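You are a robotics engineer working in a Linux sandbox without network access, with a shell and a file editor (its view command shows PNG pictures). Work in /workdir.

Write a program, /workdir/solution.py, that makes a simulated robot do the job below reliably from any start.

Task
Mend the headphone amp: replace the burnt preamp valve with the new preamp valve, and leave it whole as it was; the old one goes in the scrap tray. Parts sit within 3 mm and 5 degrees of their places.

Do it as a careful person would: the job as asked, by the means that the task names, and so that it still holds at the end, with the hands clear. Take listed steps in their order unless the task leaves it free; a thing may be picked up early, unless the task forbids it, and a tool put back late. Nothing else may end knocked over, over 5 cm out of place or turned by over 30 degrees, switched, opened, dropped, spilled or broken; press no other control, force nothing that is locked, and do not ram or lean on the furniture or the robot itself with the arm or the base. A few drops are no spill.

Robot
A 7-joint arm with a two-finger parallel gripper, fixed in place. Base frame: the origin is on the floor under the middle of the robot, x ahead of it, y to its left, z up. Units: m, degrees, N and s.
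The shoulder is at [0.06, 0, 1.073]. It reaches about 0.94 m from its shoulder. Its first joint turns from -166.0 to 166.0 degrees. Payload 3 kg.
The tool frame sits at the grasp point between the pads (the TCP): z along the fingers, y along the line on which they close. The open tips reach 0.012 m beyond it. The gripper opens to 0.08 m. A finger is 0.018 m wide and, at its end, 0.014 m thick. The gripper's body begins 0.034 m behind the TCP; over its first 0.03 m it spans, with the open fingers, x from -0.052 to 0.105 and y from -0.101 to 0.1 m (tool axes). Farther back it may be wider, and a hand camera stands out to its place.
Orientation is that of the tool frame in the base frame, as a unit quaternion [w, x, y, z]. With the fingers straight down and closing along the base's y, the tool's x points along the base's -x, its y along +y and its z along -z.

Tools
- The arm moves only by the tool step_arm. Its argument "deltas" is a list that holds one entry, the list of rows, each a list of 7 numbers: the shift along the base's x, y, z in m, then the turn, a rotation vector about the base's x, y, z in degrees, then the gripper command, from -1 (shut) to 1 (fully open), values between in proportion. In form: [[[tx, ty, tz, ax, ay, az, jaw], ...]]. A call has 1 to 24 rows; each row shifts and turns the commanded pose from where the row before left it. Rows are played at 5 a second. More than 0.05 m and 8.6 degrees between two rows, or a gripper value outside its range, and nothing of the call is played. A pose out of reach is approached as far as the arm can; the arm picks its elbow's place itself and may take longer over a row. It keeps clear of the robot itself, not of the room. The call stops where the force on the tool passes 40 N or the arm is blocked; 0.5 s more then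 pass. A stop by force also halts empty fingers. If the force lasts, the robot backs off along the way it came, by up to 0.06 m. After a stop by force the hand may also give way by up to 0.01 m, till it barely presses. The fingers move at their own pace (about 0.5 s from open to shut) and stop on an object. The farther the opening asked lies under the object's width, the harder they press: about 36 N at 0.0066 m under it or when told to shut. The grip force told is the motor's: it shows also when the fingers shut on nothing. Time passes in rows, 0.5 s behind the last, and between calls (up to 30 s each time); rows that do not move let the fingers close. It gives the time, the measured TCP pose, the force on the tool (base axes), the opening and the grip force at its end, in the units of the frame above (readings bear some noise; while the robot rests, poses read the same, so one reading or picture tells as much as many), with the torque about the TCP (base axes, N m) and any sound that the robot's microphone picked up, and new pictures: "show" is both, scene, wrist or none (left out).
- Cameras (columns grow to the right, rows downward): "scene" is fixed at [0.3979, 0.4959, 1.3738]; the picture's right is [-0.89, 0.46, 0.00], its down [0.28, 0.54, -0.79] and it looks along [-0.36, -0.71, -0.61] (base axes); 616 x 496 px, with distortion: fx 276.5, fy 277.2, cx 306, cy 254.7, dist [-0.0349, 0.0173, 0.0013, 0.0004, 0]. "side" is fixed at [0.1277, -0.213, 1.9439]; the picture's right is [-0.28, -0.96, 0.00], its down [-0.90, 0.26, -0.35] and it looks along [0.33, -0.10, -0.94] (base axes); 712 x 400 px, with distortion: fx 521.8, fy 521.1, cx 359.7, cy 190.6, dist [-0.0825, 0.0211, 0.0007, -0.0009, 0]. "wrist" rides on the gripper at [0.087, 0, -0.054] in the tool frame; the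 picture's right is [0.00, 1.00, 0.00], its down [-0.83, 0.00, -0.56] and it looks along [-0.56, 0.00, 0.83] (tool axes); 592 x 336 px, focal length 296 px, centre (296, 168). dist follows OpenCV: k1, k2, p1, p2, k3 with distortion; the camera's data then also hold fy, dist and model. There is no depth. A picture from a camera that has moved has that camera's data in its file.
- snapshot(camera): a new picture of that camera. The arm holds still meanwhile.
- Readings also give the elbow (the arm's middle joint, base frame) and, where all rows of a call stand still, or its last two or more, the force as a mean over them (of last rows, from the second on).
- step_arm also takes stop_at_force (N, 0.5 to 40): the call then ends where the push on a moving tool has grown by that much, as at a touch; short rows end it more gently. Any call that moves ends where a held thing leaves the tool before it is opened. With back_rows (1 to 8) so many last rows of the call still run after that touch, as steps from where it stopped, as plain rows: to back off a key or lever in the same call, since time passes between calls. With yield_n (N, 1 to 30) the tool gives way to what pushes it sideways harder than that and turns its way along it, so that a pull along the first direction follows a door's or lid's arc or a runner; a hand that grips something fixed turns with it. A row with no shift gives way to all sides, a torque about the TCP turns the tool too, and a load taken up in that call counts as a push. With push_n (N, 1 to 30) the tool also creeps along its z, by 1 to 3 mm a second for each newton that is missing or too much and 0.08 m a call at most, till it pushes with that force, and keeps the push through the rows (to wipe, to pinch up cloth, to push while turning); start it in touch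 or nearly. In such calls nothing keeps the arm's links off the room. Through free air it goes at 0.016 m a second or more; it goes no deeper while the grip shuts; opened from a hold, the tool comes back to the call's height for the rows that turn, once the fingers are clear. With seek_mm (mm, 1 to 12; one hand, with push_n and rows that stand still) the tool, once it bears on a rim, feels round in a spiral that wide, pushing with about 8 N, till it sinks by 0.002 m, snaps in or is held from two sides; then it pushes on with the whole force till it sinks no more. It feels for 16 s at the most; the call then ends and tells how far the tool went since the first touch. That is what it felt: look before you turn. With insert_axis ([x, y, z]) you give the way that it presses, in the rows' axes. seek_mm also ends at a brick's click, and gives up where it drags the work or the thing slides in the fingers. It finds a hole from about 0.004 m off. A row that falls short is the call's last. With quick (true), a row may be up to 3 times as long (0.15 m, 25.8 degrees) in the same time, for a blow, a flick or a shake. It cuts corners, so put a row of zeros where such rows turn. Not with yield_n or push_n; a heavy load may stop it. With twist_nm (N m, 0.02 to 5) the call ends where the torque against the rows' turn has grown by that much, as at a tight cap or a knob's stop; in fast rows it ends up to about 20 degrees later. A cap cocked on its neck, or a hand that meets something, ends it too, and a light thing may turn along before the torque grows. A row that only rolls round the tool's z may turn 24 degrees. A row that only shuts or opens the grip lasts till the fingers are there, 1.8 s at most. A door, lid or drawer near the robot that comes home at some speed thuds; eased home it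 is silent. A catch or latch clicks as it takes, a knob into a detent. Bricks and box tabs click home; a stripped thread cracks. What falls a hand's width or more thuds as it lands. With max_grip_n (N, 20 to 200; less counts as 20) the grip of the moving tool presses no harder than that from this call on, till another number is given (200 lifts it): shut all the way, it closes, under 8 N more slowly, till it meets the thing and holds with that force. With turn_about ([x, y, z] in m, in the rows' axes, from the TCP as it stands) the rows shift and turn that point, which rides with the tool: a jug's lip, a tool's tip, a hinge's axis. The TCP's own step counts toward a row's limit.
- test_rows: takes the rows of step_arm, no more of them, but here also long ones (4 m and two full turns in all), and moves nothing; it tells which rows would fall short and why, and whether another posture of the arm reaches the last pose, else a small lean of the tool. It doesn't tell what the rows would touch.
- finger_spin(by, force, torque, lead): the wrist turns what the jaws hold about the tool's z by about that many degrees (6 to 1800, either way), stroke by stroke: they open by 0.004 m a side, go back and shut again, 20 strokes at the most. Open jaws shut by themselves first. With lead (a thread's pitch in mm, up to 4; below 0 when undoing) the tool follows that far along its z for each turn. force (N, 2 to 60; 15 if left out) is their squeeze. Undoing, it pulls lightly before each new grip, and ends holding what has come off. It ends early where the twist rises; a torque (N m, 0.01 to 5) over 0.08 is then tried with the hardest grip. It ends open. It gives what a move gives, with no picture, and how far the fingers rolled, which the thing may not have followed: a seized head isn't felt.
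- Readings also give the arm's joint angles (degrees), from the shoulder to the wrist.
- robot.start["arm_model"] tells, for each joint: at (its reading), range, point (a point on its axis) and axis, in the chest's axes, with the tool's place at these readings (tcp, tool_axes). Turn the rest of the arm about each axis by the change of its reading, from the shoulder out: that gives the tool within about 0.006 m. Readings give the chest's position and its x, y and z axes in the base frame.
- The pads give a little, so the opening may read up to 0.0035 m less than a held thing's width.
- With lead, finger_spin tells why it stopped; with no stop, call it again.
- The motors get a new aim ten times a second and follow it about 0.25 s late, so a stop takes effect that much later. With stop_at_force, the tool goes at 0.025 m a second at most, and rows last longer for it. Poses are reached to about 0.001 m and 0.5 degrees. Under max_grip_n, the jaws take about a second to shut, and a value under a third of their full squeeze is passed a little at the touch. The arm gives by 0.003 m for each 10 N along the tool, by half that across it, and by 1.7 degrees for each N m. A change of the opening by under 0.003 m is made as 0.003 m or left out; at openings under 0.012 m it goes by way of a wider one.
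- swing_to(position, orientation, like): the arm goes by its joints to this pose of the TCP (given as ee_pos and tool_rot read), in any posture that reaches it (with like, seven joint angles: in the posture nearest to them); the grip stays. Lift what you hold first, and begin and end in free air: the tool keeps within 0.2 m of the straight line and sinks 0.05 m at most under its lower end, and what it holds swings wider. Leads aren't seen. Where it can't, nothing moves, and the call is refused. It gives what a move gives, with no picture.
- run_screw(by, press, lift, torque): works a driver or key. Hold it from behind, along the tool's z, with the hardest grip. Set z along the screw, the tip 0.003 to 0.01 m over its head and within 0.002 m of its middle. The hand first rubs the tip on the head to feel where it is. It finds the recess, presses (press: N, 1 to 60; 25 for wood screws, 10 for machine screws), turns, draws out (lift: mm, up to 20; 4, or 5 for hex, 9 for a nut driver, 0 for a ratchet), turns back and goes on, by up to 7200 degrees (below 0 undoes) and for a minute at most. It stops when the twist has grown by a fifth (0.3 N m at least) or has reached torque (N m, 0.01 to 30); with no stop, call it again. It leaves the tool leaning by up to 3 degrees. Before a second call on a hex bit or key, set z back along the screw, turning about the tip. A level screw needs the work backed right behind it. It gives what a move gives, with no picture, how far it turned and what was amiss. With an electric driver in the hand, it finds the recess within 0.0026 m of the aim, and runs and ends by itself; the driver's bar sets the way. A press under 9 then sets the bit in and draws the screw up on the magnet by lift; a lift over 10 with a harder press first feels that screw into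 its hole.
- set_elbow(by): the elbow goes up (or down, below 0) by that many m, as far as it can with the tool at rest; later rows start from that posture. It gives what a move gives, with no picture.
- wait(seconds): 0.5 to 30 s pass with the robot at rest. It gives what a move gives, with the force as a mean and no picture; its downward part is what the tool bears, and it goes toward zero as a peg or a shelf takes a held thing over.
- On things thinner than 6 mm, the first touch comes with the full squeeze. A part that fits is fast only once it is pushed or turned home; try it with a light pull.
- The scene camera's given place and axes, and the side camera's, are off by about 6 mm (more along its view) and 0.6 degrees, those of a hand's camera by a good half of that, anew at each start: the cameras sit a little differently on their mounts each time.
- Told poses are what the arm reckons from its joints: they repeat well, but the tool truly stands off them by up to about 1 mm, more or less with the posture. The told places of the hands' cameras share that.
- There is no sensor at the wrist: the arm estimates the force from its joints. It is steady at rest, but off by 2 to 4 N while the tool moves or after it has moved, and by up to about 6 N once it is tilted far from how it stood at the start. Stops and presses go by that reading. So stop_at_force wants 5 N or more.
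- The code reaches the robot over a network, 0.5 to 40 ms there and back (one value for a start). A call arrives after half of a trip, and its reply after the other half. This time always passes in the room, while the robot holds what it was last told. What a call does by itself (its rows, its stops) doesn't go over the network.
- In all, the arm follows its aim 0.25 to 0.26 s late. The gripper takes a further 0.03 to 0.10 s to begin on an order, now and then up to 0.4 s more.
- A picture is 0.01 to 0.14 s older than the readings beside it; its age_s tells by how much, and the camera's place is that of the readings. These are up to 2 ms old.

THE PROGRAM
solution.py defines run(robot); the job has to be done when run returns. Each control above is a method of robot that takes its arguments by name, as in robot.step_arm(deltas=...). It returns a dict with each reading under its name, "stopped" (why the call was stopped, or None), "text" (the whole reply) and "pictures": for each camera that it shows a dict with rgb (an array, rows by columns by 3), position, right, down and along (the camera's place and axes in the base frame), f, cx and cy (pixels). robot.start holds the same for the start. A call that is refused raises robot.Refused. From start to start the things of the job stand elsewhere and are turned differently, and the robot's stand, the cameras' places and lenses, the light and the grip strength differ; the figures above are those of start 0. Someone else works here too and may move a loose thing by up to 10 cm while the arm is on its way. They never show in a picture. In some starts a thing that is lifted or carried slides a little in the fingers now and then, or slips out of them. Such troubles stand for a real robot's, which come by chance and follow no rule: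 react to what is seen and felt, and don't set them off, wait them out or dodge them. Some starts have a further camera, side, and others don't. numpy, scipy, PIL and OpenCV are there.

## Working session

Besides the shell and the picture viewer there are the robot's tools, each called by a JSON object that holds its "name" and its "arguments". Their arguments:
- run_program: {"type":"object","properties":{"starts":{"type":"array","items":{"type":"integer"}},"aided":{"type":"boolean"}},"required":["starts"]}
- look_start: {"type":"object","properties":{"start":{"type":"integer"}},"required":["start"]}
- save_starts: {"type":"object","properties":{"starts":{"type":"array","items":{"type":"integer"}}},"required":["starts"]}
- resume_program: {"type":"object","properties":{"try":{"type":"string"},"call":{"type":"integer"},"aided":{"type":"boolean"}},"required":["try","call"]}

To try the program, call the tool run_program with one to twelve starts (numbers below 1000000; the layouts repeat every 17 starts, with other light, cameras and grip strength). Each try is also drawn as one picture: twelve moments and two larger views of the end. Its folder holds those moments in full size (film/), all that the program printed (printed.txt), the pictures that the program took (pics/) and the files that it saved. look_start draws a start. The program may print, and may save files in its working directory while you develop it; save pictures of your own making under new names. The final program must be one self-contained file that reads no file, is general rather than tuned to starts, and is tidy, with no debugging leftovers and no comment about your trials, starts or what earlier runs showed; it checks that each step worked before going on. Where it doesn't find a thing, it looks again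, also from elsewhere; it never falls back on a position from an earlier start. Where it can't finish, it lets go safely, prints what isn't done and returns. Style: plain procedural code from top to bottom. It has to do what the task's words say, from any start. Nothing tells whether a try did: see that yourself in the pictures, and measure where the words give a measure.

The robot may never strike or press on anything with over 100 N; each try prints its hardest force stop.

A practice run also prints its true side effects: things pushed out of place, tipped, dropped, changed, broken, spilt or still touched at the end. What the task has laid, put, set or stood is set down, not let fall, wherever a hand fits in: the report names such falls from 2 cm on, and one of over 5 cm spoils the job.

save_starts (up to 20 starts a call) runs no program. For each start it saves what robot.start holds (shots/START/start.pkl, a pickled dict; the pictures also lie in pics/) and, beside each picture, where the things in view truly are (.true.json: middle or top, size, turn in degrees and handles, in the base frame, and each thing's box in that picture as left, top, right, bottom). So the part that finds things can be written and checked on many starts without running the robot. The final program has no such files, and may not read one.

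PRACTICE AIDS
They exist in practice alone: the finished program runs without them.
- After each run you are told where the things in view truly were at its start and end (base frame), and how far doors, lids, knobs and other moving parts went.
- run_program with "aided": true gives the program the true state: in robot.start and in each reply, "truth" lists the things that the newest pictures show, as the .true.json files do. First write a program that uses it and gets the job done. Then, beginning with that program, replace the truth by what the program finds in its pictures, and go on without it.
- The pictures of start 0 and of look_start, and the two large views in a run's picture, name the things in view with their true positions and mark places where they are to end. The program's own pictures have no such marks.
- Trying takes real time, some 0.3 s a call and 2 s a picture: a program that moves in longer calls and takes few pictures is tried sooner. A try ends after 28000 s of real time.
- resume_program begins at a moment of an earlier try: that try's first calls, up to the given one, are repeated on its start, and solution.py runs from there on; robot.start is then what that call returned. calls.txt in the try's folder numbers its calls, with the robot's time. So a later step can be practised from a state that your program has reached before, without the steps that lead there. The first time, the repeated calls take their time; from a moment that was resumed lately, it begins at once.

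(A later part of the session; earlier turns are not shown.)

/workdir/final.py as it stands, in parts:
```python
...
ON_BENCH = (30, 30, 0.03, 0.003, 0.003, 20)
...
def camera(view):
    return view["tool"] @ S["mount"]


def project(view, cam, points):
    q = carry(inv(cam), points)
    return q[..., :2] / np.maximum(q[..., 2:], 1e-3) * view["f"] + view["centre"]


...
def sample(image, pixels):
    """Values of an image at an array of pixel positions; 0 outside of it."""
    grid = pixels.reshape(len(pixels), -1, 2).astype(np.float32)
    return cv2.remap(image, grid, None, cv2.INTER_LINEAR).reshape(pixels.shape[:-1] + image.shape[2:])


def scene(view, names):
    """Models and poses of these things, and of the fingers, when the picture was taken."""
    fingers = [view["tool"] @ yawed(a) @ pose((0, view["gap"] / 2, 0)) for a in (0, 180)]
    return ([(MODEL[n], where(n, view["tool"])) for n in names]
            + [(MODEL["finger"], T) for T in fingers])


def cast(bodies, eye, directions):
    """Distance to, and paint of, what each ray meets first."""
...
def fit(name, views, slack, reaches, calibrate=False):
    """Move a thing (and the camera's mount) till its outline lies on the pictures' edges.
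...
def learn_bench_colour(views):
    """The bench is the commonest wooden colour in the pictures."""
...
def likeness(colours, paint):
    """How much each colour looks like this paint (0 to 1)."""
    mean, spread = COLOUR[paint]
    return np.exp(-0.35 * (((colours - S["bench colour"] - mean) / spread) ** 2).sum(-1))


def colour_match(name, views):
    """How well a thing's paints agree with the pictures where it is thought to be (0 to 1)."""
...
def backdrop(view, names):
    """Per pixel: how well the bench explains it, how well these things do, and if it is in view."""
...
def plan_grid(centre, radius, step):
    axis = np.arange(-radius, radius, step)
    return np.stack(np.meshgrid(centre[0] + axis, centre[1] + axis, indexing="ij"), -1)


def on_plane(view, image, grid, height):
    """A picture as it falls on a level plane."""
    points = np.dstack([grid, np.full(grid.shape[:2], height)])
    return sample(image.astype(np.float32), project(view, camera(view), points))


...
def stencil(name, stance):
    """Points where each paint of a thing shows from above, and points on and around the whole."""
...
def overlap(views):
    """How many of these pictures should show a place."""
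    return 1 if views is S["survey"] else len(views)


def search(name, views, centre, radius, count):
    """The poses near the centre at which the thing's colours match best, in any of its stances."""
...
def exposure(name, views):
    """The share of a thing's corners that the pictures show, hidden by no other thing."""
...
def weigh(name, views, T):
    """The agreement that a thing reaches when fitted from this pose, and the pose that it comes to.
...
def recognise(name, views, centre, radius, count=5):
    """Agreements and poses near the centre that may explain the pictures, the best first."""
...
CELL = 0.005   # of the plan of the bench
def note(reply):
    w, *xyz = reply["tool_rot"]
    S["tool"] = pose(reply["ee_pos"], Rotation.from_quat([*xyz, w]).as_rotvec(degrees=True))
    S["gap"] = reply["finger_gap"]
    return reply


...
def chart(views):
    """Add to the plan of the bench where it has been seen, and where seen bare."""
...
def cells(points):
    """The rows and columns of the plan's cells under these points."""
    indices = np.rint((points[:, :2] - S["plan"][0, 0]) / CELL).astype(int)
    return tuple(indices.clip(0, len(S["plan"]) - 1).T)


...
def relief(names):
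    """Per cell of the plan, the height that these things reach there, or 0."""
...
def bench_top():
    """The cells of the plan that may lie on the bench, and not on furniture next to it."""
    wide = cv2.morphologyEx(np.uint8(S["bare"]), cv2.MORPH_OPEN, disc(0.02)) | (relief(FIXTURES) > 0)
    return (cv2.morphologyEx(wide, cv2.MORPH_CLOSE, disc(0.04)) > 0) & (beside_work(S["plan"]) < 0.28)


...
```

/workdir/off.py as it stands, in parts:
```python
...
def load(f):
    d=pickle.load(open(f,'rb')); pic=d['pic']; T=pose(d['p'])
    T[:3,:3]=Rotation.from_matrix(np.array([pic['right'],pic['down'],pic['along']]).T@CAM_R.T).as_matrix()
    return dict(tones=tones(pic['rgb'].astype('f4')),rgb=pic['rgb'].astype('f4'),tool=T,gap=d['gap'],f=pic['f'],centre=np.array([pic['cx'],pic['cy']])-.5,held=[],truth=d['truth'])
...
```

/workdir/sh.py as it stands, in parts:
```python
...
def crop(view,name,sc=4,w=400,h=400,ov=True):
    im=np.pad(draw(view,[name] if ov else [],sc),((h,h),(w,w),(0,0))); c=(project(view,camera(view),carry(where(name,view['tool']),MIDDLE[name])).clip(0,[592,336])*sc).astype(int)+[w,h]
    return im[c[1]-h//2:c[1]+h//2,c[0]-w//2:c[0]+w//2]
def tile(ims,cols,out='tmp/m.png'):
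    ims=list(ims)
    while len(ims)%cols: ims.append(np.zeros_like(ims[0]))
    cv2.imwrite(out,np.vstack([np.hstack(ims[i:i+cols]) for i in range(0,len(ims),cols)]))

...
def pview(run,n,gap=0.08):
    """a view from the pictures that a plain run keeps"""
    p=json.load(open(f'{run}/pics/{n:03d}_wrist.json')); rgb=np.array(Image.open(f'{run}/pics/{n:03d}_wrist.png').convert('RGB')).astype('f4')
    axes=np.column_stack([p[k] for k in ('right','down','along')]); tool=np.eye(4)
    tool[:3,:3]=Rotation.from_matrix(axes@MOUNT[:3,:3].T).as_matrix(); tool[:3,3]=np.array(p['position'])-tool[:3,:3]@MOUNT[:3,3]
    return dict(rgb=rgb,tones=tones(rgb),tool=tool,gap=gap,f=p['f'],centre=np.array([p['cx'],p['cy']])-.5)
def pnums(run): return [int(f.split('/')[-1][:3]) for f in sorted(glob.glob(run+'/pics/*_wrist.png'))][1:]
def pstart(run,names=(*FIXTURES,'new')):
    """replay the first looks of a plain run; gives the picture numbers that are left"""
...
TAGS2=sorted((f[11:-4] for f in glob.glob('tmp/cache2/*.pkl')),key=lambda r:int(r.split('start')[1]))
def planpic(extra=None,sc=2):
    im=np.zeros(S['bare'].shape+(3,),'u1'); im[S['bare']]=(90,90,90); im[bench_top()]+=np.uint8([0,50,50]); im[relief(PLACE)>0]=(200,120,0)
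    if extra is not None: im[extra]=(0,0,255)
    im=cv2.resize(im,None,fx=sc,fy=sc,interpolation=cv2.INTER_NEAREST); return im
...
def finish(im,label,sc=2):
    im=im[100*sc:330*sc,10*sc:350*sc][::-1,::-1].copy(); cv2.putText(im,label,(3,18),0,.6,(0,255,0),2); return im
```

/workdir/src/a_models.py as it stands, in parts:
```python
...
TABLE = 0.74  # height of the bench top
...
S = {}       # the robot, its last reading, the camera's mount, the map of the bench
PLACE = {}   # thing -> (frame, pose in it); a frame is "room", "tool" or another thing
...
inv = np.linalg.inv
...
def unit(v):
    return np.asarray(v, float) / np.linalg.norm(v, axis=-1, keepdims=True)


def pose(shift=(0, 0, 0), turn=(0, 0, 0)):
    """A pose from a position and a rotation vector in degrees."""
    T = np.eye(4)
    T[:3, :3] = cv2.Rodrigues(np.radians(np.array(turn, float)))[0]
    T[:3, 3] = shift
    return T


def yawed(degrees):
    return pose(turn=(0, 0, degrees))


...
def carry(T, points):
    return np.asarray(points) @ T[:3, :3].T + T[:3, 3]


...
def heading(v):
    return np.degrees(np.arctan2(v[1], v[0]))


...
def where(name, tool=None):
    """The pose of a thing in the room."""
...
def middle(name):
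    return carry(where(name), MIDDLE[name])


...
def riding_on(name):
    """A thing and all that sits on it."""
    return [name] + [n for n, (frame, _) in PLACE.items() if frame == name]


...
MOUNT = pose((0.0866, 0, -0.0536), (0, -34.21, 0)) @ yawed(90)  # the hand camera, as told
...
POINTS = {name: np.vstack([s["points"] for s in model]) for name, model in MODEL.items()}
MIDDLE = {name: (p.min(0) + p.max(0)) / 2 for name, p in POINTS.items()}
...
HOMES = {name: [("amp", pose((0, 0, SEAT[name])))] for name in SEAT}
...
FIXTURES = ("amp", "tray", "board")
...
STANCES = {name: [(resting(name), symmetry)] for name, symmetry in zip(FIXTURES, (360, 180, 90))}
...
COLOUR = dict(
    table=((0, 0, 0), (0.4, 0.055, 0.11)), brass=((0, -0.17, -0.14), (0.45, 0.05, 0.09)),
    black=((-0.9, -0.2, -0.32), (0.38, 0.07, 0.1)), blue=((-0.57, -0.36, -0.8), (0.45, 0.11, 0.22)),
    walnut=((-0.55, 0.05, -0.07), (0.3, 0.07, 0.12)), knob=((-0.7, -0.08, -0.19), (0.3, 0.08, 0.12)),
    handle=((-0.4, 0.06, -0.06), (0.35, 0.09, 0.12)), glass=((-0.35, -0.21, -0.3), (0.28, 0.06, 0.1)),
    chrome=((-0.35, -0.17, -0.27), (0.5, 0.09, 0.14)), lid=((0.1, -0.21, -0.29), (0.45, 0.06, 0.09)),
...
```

```bash
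cd /workdir && cat > tmp/o35.py <<'EOF'
exec(open('sh.py').read())
run='runs/034_start89'
left=pstart(run,())
print(S['bench colour'])
nums=pnums(run); ims=[]
for k in range(3):
    S['survey']=[pview(run,n) for n in nums[5*k:5*k+5]]
    PLACE['amp']=('room',np.eye(4))
    found=recognise('amp',S['survey'],S['shoulder']+(0.45,0,0),.8,8)
    for s,T in found[:5]:
        PLACE['amp']=('room',T); print(k,f'{s:.2f}',middle('amp'),round(heading(T[:3,0])), f"col {colour_match('amp',S['survey']):.2f} expo {exposure('amp',S['survey']):.2f} fit {fit('amp',S['survey'],ON_BENCH,(2,)):.2f}")
    T=pose((.587,-.433,TABLE))@yawed(-155)
    s,T=weigh('amp',S['survey'],T); print('  truth',f'{s:.2f}',middle('amp'),round(heading(T[:3,0])), f"col {colour_match('amp',S['survey']):.2f} expo {exposure('amp',S['survey']):.2f} fit {fit('amp',S['survey'],ON_BENCH,(2,)):.2f}")
    if k==0: ims=[crop(v,'amp',3,700,600,ov) for ov in (0,1) for v in S['survey'][:2]]
tile(ims,2)
EOF
OMP_NUM_THREADS=1 python tmp/o35.py
```

```text
[4.68 0.32 0.47]
0 0.14 [ 0.84 -0.07  0.81] -97 col 0.22 expo 0.95 fit 0.30
0 0.11 [ 0.83 -0.06  0.81] 86 col 0.17 expo 0.94 fit 0.29
0 0.09 [0.42 0.44 0.81] 90 col 0.20 expo 1.00 fit 0.22
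0 0.09 [ 0.86 -0.1   0.81] -38 col 0.17 expo 0.82 fit 0.22
0 0.08 [ 0.84 -0.06  0.81] -7 col 0.16 expo 0.95 fit 0.21
  truth 0.43 [ 0.59 -0.45  0.81] -155 col 0.36 expo 0.99 fit 0.75
1 0.06 [0.74 0.5  0.81] 31 col 0.20 expo 0.94 fit 0.14
1 0.06 [0.74 0.56 0.81] 39 col 0.15 expo 0.86 fit 0.16
1 0.06 [0.72 0.51 0.81] 68 col 0.23 expo 0.94 fit 0.13
1 0.06 [0.74 0.54 0.81] 78 col 0.22 expo 0.83 fit 0.13
1 0.06 [0.75 0.5  0.81] 122 col 0.16 expo 0.90 fit 0.15
  truth 0.45 [ 0.59 -0.45  0.81] -155 col 0.31 expo 0.97 fit 0.83
2 0.12 [ 0.84 -0.06  0.81] -98 col 0.22 expo 0.97 fit 0.27
2 0.11 [ 0.83 -0.06  0.81] 83 col 0.16 expo 0.99 fit 0.29
2 0.10 [0.91 0.24 0.81] -169 col 0.15 expo 0.96 fit 0.27
2 0.09 [ 0.84 -0.09  0.81] -73 col 0.17 expo 0.99 fit 0.23
2 0.09 [0.93 0.23 0.81] 179 col 0.16 expo 0.95 fit 0.23
  truth 0.42 [ 0.59 -0.45  0.81] -155 col 0.39 expo 1.00 fit 0.71
```

```bash
cd /workdir && cat > tmp/o36.py <<'EOF'
exec(open('sh.py').read())
run='runs/034_start89'
left=pstart(run,())
views=S['survey']
def comps(name,T,views):
    stance=STANCES[name][0][0]; PLACE[name]=('room',T)
    spots=stencil(name,stance); out={}
    bd=[backdrop(view, [n for n in PLACE if n not in riding_on(name)]) for view in views]
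    for key,pts in spots.items():
        P=carry(T@inv(stance),pts); seen=[]
        for v,(bench,things,inview) in zip(views,bd):
            if key in COLOUR: like=likeness(v['tones'],key)*(1-.8*things)
            else:
                e=np.maximum(bench,things); like=e if key=='around' else (1-e)**2
            seen.append(sample(np.dstack([like*inview,inview]).astype('f4'),project(v,camera(v),P)))
        seen=np.array(seen); tot=seen.sum(0); m=(seen.max(0) if key=='around' else tot/np.maximum(tot[...,1:],1)).mean(0)
        out[str(key)]=(m[0]+.02)/(.6*m[1]+.4)
    sc=sum(np.log(l)/(len(out)-2 if k in COLOUR else 1) for k,l in out.items())
    return round(float(sc),2),{k:round(float(l),2) for k,l in out.items()}
T=pose((.587,-.433,TABLE))@yawed(-155)
print('truth',comps('amp',T,views))
for P in search('amp',views,S['shoulder']+(0.45,0,0),.8,8): print(P[:2,3],round(heading(P[:3,0])),comps('amp',P,views))
PLACE['amp']=('room',T)
ims=[crop(v,'amp',3,700,600,0) for v in views[:2]]
for v in views[:2]:
    w=dict(v); w['rgb']=np.dstack([255*likeness(v['tones'],'table')]*3); ims.append(crop(w,'amp',3,700,600,0))
tile(ims,2)
EOF
OMP_NUM_THREADS=1 python tmp/o36.py
```

```text
truth (-2.33, {'black': 0.54, 'blue': 0.59, 'brass': 0.3, 'chrome': 0.44, 'handle': 0.65, 'knob': 0.14, 'lid': 0.35, 'whole': 0.96, 'around': 0.26})
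[0.44 0.38] 100 (-1.96, {'black': 0.21, 'blue': 0.1, 'brass': 0.37, 'chrome': 0.67, 'handle': 0.15, 'knob': 0.59, 'lid': 0.51, 'whole': 0.84, 'around': 0.56})
[0.45 0.39] 110 (-1.99, {'black': 0.19, 'blue': 0.12, 'brass': 0.35, 'chrome': 0.67, 'handle': 0.1, 'knob': 0.67, 'lid': 0.48, 'whole': 0.81, 'around': 0.58})
[0.45 0.42] 100 (-2.03, {'black': 0.34, 'blue': 0.04, 'brass': 0.44, 'chrome': 0.9, 'handle': 0.2, 'knob': 0.56, 'lid': 0.29, 'whole': 0.89, 'around': 0.52})
[0.47 0.39] 120 (-2.03, {'black': 0.19, 'blue': 0.14, 'brass': 0.3, 'chrome': 0.49, 'handle': 0.28, 'knob': 0.68, 'lid': 0.29, 'whole': 0.75, 'around': 0.58})
[ 0.83 -0.13] -40 (-2.1, {'black': 0.1, 'blue': 0.31, 'brass': 0.3, 'chrome': 0.46, 'handle': 0.18, 'knob': 0.15, 'lid': 0.56, 'whole': 0.74, 'around': 0.66})
[0.44 0.36] 120 (-2.04, {'black': 0.21, 'blue': 0.07, 'brass': 0.34, 'chrome': 0.69, 'handle': 0.22, 'knob': 0.61, 'lid': 0.44, 'whole': 0.76, 'around': 0.57})
[ 0.81 -0.07] -100 (-2.09, {'black': 0.21, 'blue': 0.38, 'brass': 0.18, 'chrome': 0.6, 'handle': 0.08, 'knob': 0.12, 'lid': 0.5, 'whole': 0.77, 'around': 0.68})
[0.43 0.44] 90 (-2.06, {'black': 0.3, 'blue': 0.04, 'brass': 0.49, 'chrome': 0.91, 'handle': 0.15, 'knob': 0.52, 'lid': 0.28, 'whole': 0.94, 'around': 0.5})
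```

View /workdir/tmp/m.png

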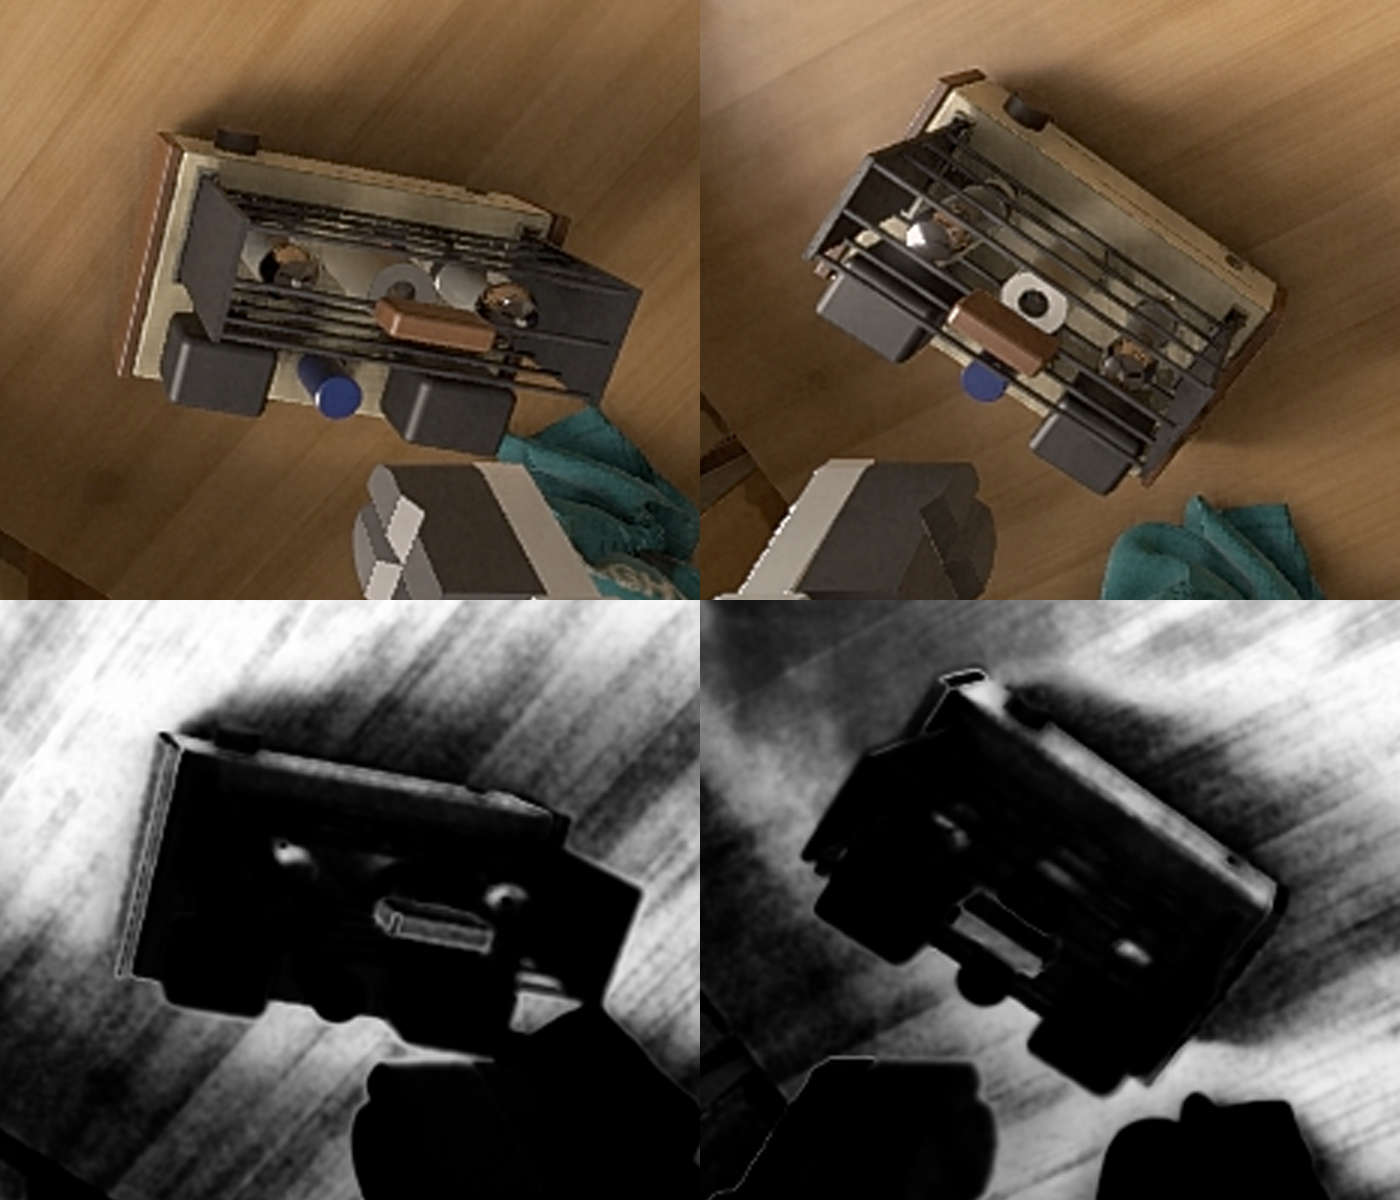

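```bash
cd /workdir && ls tmp/cache | wc -l; ls tmp/cache2 | tr '\n' ' '; ls runs | tr '\n' ' '; ls shots | wc -l; ls runs/034_start89
```

```text
48
030_start68.pkl 030_start69.pkl 030_start70.pkl 030_start71.pkl 030_start72.pkl 030_start73.pkl 030_start74.pkl 030_start75.pkl 030_start79.pkl 031_start76.pkl 031_start77.pkl 031_start78.pkl 031_start80.pkl 031_start81.pkl 031_start82.pkl 031_start83.pkl 031_start84.pkl 002_start3 003_start3 004_start3 005_start9 006_start0 006_start1 006_start2 006_start4 006_start5 006_start6 006_start7 006_start8 007_start3 008_start3 009_start3 010_start3 011_start0 011_start1 011_start2 011_start3 012_start10 012_start11 012_start13 012_start14 012_start15 012_start16 012_start7 012_start8 013_start10 013_start12 013_start13 013_start14 013_start16 013_start7 014_start4 014_start5 014_start6 014_start9 015_start4 015_start5 015_start6 015_start9 016_start1 016_start11 016_start6 016_start9 017_start10 017_start15 017_start2 017_start7 018_start12 018_start2 018_start7 018_start8 019_start17 019_start20 019_start21 019_start22 019_start30 019_start31 020_start18 020_start19 020_start23 020_start24 020_start25 020_start26 020_start27 020_start28 020_start29 020_start32 020_start33 021_start26 021_start27 021_start28 022_start13 022_start15 022_start3 022_start5 023_start11 023_start15 023_start3 023_start6 024_start34 024_start35 024_start36 024_start37 024_start38 024_start39 025_start40 025_start41 025_start42 025_start43 025_start44 025_start45 025_start46 025_start47 025_start48 025_start49 025_start50 026_start51 026_start52 026_start53 026_start54 026_start55 026_start56 026_start57 026_start58 026_start59 027_start60 027_start61 027_start62 027_start63 027_start64 027_start65 027_start66 027_start67 028_start17 028_start18 028_start19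 028_start20 028_start21 028_start22 028_start23 028_start24 028_start25 029_start26 029_start27 029_start29 029_start31 029_start32 029_start33 029_start62 029_start64 030_start68 030_start69 030_start70 030_start71 030_start72 030_start73 030_start74 030_start75 030_start79 031_start76 031_start77 031_start78 031_start80 031_start81 031_start82 031_start83 031_start84 032_start12 032_start16 032_start19 032_start2 032_start29 032_start33 032_start5 032_start9 033_start11 033_start12 033_start16 033_start19 033_start29 033_start33 033_start36 033_start9 034_start85 034_start86 034_start87 034_start88 034_start89 034_start90 034_start91 034_start92 034_start93 17
calls.txt
film
film.png
pics
printed.txt
solution.py
```

```bash
cd /workdir && cat > tmp/bs_data.py <<'EOF'
"""surveys of all runs, with the layouts' poses"""
exec(open('sh.py').read())
truth={}
for t in TAGS2:
    d=pickle.load(open(f'tmp/cache2/{t}.pkl','rb')); PLACE.clear(); PLACE.update(d['PLACE'])
    truth[int(t.split('start')[1])%17]={n:where(n) for n in (*FIXTURES,'new')}
out=[]
for r in sorted(glob.glob('runs/*')):
    k=int(r[5:8]); n=int(r.split('start')[1])
    if k<19 or k in (21,22,23): continue
    nums=pnums(r)
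    dips=[]
    for m in nums[:6]:
        p=json.load(open(f'{r}/pics/{m:03d}_wrist.json')); dips.append(np.degrees(np.arcsin(-p['along'][2])))
    cnt=int(np.argmax(np.abs(np.array(dips+[0])-dips[0])>3))
    out.append((r,n,nums[:cnt])); 
best={}
for r,n,nums in out:
    if n not in best or len(nums)>=len(best[n][2]): best[n]=(r,n,nums)
for r in sorted(glob.glob('runs/0[01]*'))+sorted(glob.glob('runs/02[23]*')):
    n=int(r.split('start')[1]); k=int(r[5:8])
    if k>=11 and n<17 and (n not in best or len(best[n][2])<5):
        nums=pnums(r)[:6]
        dips=[np.degrees(np.arcsin(-json.load(open(f'{r}/pics/{m:03d}_wrist.json'))['along'][2])) for m in nums]
        if dips and abs(dips[0]-75)<3:
            cnt=int(np.argmax(np.abs(np.array(dips+[0])-dips[0])>3))
            if cnt>=4: best[n]=(r,n,nums[:cnt])
data=[best[n] for n in sorted(best)]
nums=pnums('runs/034_start89'); data+=[('runs/034_start89',89,nums[5:10]),('runs/034_start89',89,nums[10:15])]
print([(n,len(x)) for _,n,x in data])
pickle.dump((data,truth),open('tmp/bs.pkl','wb'))
EOF
OMP_NUM_THREADS=1 python tmp/bs_data.py
```

```text
[(0, 4), (1, 4), (2, 5), (3, 4), (4, 4), (5, 5), (6, 4), (7, 4), (8, 4), (9, 5), (10, 4), (11, 5), (12, 5), (13, 4), (14, 4), (15, 4), (16, 5), (17, 6), (18, 6), (19, 6), (20, 6), (21, 6), (22, 6), (23, 6), (24, 6), (25, 6), (26, 6), (27, 6), (28, 4), (29, 6), (30, 4), (31, 6), (32, 6), (33, 6), (34, 4), (35, 4), (36, 5), (37, 4), (38, 4), (39, 4), (40, 4), (41, 4), (42, 4), (43, 4), (44, 4), (45, 4), (46, 4), (47, 4), (48, 4), (49, 4), (50, 4), (51, 4), (52, 4), (53, 4), (54, 4), (55, 4), (56, 4), (57, 4), (58, 4), (59, 4), (60, 4), (61, 4), (62, 6), (63, 4), (64, 6), (65, 4), (66, 4), (67, 4), (68, 5), (69, 5), (70, 5), (71, 5), (72, 5), (73, 5), (74, 5), (75, 5), (76, 5), (77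, 5), (78, 5), (79, 5), (80, 5), (81, 5), (82, 5), (83, 5), (84, 5), (85, 5), (86, 5), (87, 5), (88, 5), (89, 6), (90, 5), (91, 5), (92, 5), (93, 5), (89, 5), (89, 5)]
```

```bash
cd /workdir && cat > tmp/bs.py <<'EOF'
exec(open('sh.py').read())
DATA,TRUTH=pickle.load(open('tmp/bs.pkl','rb'))
DATA=[(r,n,x[:5] if n==89 else x) for r,n,x in DATA]
def load(i,known=()):
    r,n,nums=DATA[i]
    st=pickle.load(open('shots/0/start.pkl','rb')); note(st)
    S['arm']={k: np.array(v) for k,v in st["arm_model"].items()}; S['chest']=np.array(st['chest position']); S['shoulder']=S['chest']+S['arm']['point'][1]
    S['plan']=plan_grid((0.4,0),0.9,CELL); S['chart']=np.zeros(S['plan'].shape,'f4'); S['shunned']=[]; S['stations']=[]; S['bumps']=[]; S['unsure']={*FIXTURES,'new'}; S['side moves']=0; S['mount']=MOUNT
    PLACE.clear(); PLACE.update({name: ("room", np.eye(4)) for name in (*FIXTURES, "new")}); PLACE.update({name: HOMES[name][0] for name in ("old", "shield", "guard")})
    S['survey']=[pview(r,m) for m in nums]; learn_bench_colour(S['survey']); 
    for k in known: PLACE[k]=('room',TRUTH[n%17][k])
    chart(S['survey'])
    return S['survey'],TRUTH[n%17]
EOF
cat > tmp/bs1.py <<'EOF'
exec(open('tmp/bs.py').read())
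rows=[]
for i in range(len(DATA)):
    views,tr=load(i,(*FIXTURES,'new'))
    pts=[]
    for n in FIXTURES:
        lo,hi=POINTS[n].min(0),POINTS[n].max(0)
        g=np.stack(np.meshgrid(np.arange(lo[0]-.03,hi[0]+.03,.004),np.arange(lo[1]-.03,hi[1]+.03,.004),0),-1).reshape(-1,3)
        g=g[((g[:,:2]<lo[:2]-.008)|(g[:,:2]>hi[:2]+.008)).any(1)]
        pts.append(carry(where(n),g))
    pts=np.vstack(pts)
    for v in views:
        cam=camera(v); u=project(v,cam,pts); ok=((u>3)&(u<[588,332])).all(1)
        d,_=cast(scene(v,PLACE),cam[:3,3],unit(pts-cam[:3,3])); ok&=np.isinf(d)
        if ok.any(): rows.append(np.c_[np.full(ok.sum(),i),sample(v['tones'],u[ok])-S['bench colour']])
R=np.vstack(rows); np.save('tmp/benchtones.npy',R)
for lo in np.arange(-1.6,.8,.2):
    m=(R[:,1]>lo)&(R[:,1]<=lo+.2)
    if m.sum()>20: print(f'{lo:.1f}..{lo+.2:.1f} n={m.mean():.4f}', 'rg',np.percentile(R[m,2],[16,50,84]).round(3),'gb',np.percentile(R[m,3],[16,50,84]).round(3))
m=R[:,0]==89
print(np.percentile(R[m,1],[5,16,50,84]))
EOF
OMP_NUM_THREADS=1 python tmp/bs1.py
```

```text
-1.6..-1.4 n=0.0003 rg [0.01 0.1  0.27] gb [-0.15  0.03  0.14]
-1.4..-1.2 n=0.0012 rg [0.02 0.09 0.16] gb [-0.15  0.07  0.15]
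-1.2..-1.0 n=0.0050 rg [0.03 0.08 0.17] gb [-0.14  0.08  0.15]
-1.0..-0.8 n=0.0143 rg [0.03 0.06 0.11] gb [-0.07  0.06  0.12]
-0.8..-0.6 n=0.0329 rg [0.01 0.04 0.09] gb [-0.07  0.03  0.09]
-0.6..-0.4 n=0.0672 rg [0.01 0.04 0.07] gb [-0.06  0.02  0.09]
-0.4..-0.2 n=0.1433 rg [0.01 0.03 0.06] gb [-0.04  0.03  0.07]
-0.2..-0.0 n=0.3060 rg [-0.01  0.01  0.03] gb [-0.04  0.    0.04]
-0.0..0.2 n=0.3874 rg [-0.02 -0.    0.01] gb [-0.06 -0.01  0.01]
0.2..0.4 n=0.0386 rg [-0.09 -0.04 -0.01] gb [-0.18 -0.08 -0.02]
0.4..0.6 n=0.0035 rg [-0.16 -0.13 -0.09] gb [-0.3  -0.26 -0.16]
0.6..0.8 n=0.0003 rg [-0.18 -0.18 -0.16] gb [-0.34 -0.33 -0.31]
[-0.93 -0.73 -0.11  0.13]
```

```bash
cd /workdir && cat > tmp/bs2.py <<'EOF'
exec(open('tmp/bs.py').read())
COLOUR['shade']=((-0.75,0.055,0.05),(0.3,0.05,0.1))
def maps(name, views, centre, radius):
    """per yaw: sum of log paints, count, log whole, log around (plain, shade-tolerant)"""
    extent = np.ptp(POINTS[name], axis=0).max()
    step = 0.004
    pad = int(extent / step) + 8
    grid = plan_grid(centre, radius + pad * step, step)
    size = len(grid) - 2 * pad
    ground = relief(set(FIXTURES) - {name})
    ground = ground[cells(grid[pad:-pad, pad:-pad].reshape(-1, 2))].reshape(size, size)
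    backdrops = [backdrop(view, [n for n in PLACE if n not in riding_on(name)]) for view in views]
    @functools.cache
    def picture(key, k):
        bench, things, in_view = backdrops[k]
        if key in COLOUR: like = likeness(views[k]["tones"], key) * (1 - 0.8 * things)
        else:
            explained = np.maximum(bench, things)
            if key.endswith('2'): explained=np.maximum(explained,likeness(views[k]['tones'],'shade'))
            like = explained if key.startswith("around") else (1 - explained) ** 2
        return np.dstack([like * in_view, in_view])
    @functools.cache
    def layer(key, height):
        seen = np.array([on_plane(view, picture(key, k), grid, height) for k, view in enumerate(views)])
        total = seen.sum(0)
        return seen.max(0) if key.startswith("around") else total / np.maximum(total[..., 1:], overlap(views))
    stance,symmetry=STANCES[name][0]
    spots=stencil(name,stance); spots['around2']=spots['around']; spots['whole2']=spots['whole']; n=len(spots)-4
    buried = ground > carry(stance, MIDDLE[name])[2]
    for yaw in range(0,symmetry,10):
        out=dict(paints=-99.*buried)
        for key, points in spots.items():
            offsets = np.rint(carry(yawed(yaw), points)[:, :2] / step).astype(int) + pad
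            mean = sum(layer(key, round(z / 0.006) * 0.006)[i:i + size, j:j + size] for (i, j), z in zip(offsets, points[:, 2])) / len(points)
            like = np.log((mean[..., 0] + 0.02) / (0.6 * mean[..., 1] + 0.4))
            if key in COLOUR: out['paints']=out['paints']+like
            else: out[key]=like
        yield yaw,out,n,grid[pad:-pad,pad:-pad],stance,symmetry
V=dict(now=lambda o,n:o['paints']/n+o['whole']+o['around'], ar2=lambda o,n:o['paints']/n+o['whole']+o['around2'],
       both2=lambda o,n:o['paints']/n+o['whole2']+o['around2'],
       sq=lambda o,n:o['paints']/n**.5+o['whole']+o['around'], sq2=lambda o,n:o['paints']/n**.5+o['whole']+o['around2'], sqb=lambda o,n:o['paints']/n**.5+o['whole2']+o['around2'])
res={}
for i in range(int(sys.argv[1]),len(DATA),2):
    for k,name in enumerate(FIXTURES):
        views,tr=load(i,FIXTURES[:k]); T=tr[name]; mid=carry(T,MIDDLE[name])[:2]
        good={v:-99 for v in V}; bad=dict(good)
        for yaw,o,n,g,stance,sym in maps(name,views,S['shoulder']+(0.45,0,0),.8):
            d=np.linalg.norm(g-mid,axis=2); dy=abs((yaw-heading(T[:3,0])+sym/2)%sym-sym/2)
            for v,f in V.items():
                s=f(o,n)
                if dy<15: good[v]=max(good[v],s[d<.02].max())
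                bad[v]=max(bad[v],s[d>.06].max())
        res[i,name]={v:good[v]-bad[v] for v in V}
    pickle.dump(res,open(f'tmp/bs2_{sys.argv[1]}.pkl','wb'))
EOF
export OMP_NUM_THREADS=1; (timeout 560 python tmp/bs2.py 0 & timeout 560 python tmp/bs2.py 1; wait); cat > tmp/bs2r.py <<'EOF'
import pickle,numpy as np
DATA,_=pickle.load(open('tmp/bs.pkl','rb'))
res={**pickle.load(open('tmp/bs2_0.pkl','rb')),**pickle.load(open('tmp/bs2_1.pkl','rb'))}
for name in ('amp','tray','board'):
    ks=[k for k in res if k[1]==name]
    for v in res[ks[0]]:
        m=np.array([res[k][v] for k in ks]); o=np.argsort(m)[:6]
        print(name,f'{v:6s} n={len(m)} median {np.median(m):.2f} sd {m.std():.2f} neg {(m<0).sum()} worst',[(DATA[ks[j][0]][1],round(float(m[j]),2)) for j in o])
EOF
python tmp/bs2r.py
```

```text
amp now    n=96 median 0.53 sd 0.35 neg 9 worst [(89, -0.55), (13, -0.5), (30, -0.5), (47, -0.43), (45, -0.42), (89, -0.23)]
amp ar2    n=96 median 0.65 sd 0.32 neg 5 worst [(30, -0.44), (13, -0.39), (45, -0.38), (47, -0.36), (28, -0.03), (62, 0.03)]
amp both2  n=96 median 0.66 sd 0.33 neg 6 worst [(30, -0.47), (45, -0.43), (13, -0.42), (47, -0.41), (28, -0.06), (62, -0.01)]
amp sq     n=96 median 1.40 sd 0.69 neg 5 worst [(47, -1.26), (30, -1.13), (13, -1.06), (45, -0.57), (28, -0.06), (89, 0.06)]
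amp sq2    n=96 median 1.46 sd 0.67 neg 5 worst [(47, -1.19), (30, -1.07), (13, -0.98), (45, -0.53), (28, -0.03), (62, 0.44)]
amp sqb    n=96 median 1.45 sd 0.68 neg 5 worst [(47, -1.24), (30, -1.12), (13, -1.05), (45, -0.58), (28, -0.07), (62, 0.4)]
tray now    n=96 median 0.91 sd 0.13 neg 0 worst [(71, 0.62), (36, 0.64), (67, 0.67), (62, 0.68), (54, 0.69), (79, 0.69)]
tray ar2    n=96 median 1.03 sd 0.14 neg 0 worst [(62, 0.69), (79, 0.73), (36, 0.74), (7, 0.75), (71, 0.77), (41, 0.79)]
tray both2  n=96 median 1.05 sd 0.13 neg 0 worst [(62, 0.7), (79, 0.73), (7, 0.78), (71, 0.79), (36, 0.79), (48, 0.8)]
tray sq     n=96 median 0.91 sd 0.13 neg 0 worst [(71, 0.62), (36, 0.64), (67, 0.67), (62, 0.68), (54, 0.69), (79, 0.69)]
tray sq2    n=96 median 1.03 sd 0.14 neg 0 worst [(62, 0.69), (79, 0.73), (36, 0.74), (7, 0.75), (71, 0.77), (41, 0.79)]
tray sqb    n=96 median 1.05 sd 0.13 neg 0 worst [(62, 0.7), (79, 0.73), (7, 0.78), (71, 0.79), (36, 0.79), (48, 0.8)]
board now    n=96 median 0.69 sd 0.33 neg 1 worst [(65, -0.37), (48, 0.01), (40, 0.04), (60, 0.13), (80, 0.21), (27, 0.24)]
board ar2    n=96 median 0.69 sd 0.32 neg 1 worst [(65, -0.34), (48, 0.01), (40, 0.07), (60, 0.13), (80, 0.21), (27, 0.27)]
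board both2  n=96 median 0.68 sd 0.32 neg 1 worst [(65, -0.34), (48, 0.0), (40, 0.04), (60, 0.13), (80, 0.2), (27, 0.27)]
board sq     n=96 median 0.69 sd 0.33 neg 1 worst [(65, -0.37), (48, 0.01), (40, 0.04), (60, 0.13), (80, 0.21), (27, 0.24)]
board sq2    n=96 median 0.69 sd 0.32 neg 1 worst [(65, -0.34), (48, 0.01), (40, 0.07), (60, 0.13), (80, 0.21), (27, 0.27)]
board sqb    n=96 median 0.68 sd 0.32 neg 1 worst [(65, -0.34), (48, 0.0), (40, 0.04), (60, 0.13), (80, 0.2), (27, 0.27)]
```

```bash
cd /workdir && ls -t tmp/*.py | head -70 | tr '\n' ' '; cat > tmp/bs3.py <<'EOF'
exec(open('tmp/bs.py').read())
COLOUR['shade']=((-0.75,0.055,0.05),(0.3,0.05,0.1))
plain=likeness; ims=[]
def shady(c,p): return np.maximum(plain(c,p),plain(c,'shade')) if p=='table' else plain(c,p)
for i in [k for k,d in enumerate(DATA) if 74<=d[1]<=93][:20]:
    likeness=plain; load(i,(*FIXTURES,'new')); a=S['bare'].copy(); ta=bench_top()
    likeness=shady; load(i,(*FIXTURES,'new')); b=S['bare'].copy(); tb=bench_top()
    im=planpic(sc=1); im[b&~a]=(0,0,255); im[tb&~ta&~(b&~a)]=(0,255,255); im[relief(PLACE)>0]=(200,120,0)
    ims.append(finish(im,str(DATA[i][1]),1))
tile(ims,5)
EOF
OMP_NUM_THREADS=1 python tmp/bs3.py
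```

```text
tmp/bs2r.py tmp/bs2.py tmp/bs1.py tmp/bs.py tmp/bs_data.py tmp/o36.py tmp/o35.py tmp/e41.py tmp/o34.py tmp/e40.py tmp/o33.py tmp/cal1.py tmp/cal2.py tmp/paths.py tmp/maps.py tmp/mkcache2.py tmp/aimpt.py tmp/when.py tmp/surv5b.py tmp/surv5.py tmp/pol.py tmp/ghost3.py tmp/ghost2.py tmp/ghost.py tmp/jit.py tmp/mkcache.py tmp/r62.py tmp/spin.py tmp/cap2.py tmp/cap.py tmp/r48c.py tmp/expo.py tmp/r48b.py tmp/r48.py tmp/sheet48.py tmp/deck.py tmp/e4.py tmp/d6.py tmp/e3.py tmp/d5.py tmp/d4.py tmp/d3.py tmp/mc.py tmp/e2.py tmp/d2.py tmp/showfail.py tmp/e1.py tmp/d1.py tmp/tidy.py tmp/e9.py tmp/e8.py tmp/e7.py tmp/e6.py tmp/e5.py tmp/ed.py 
```

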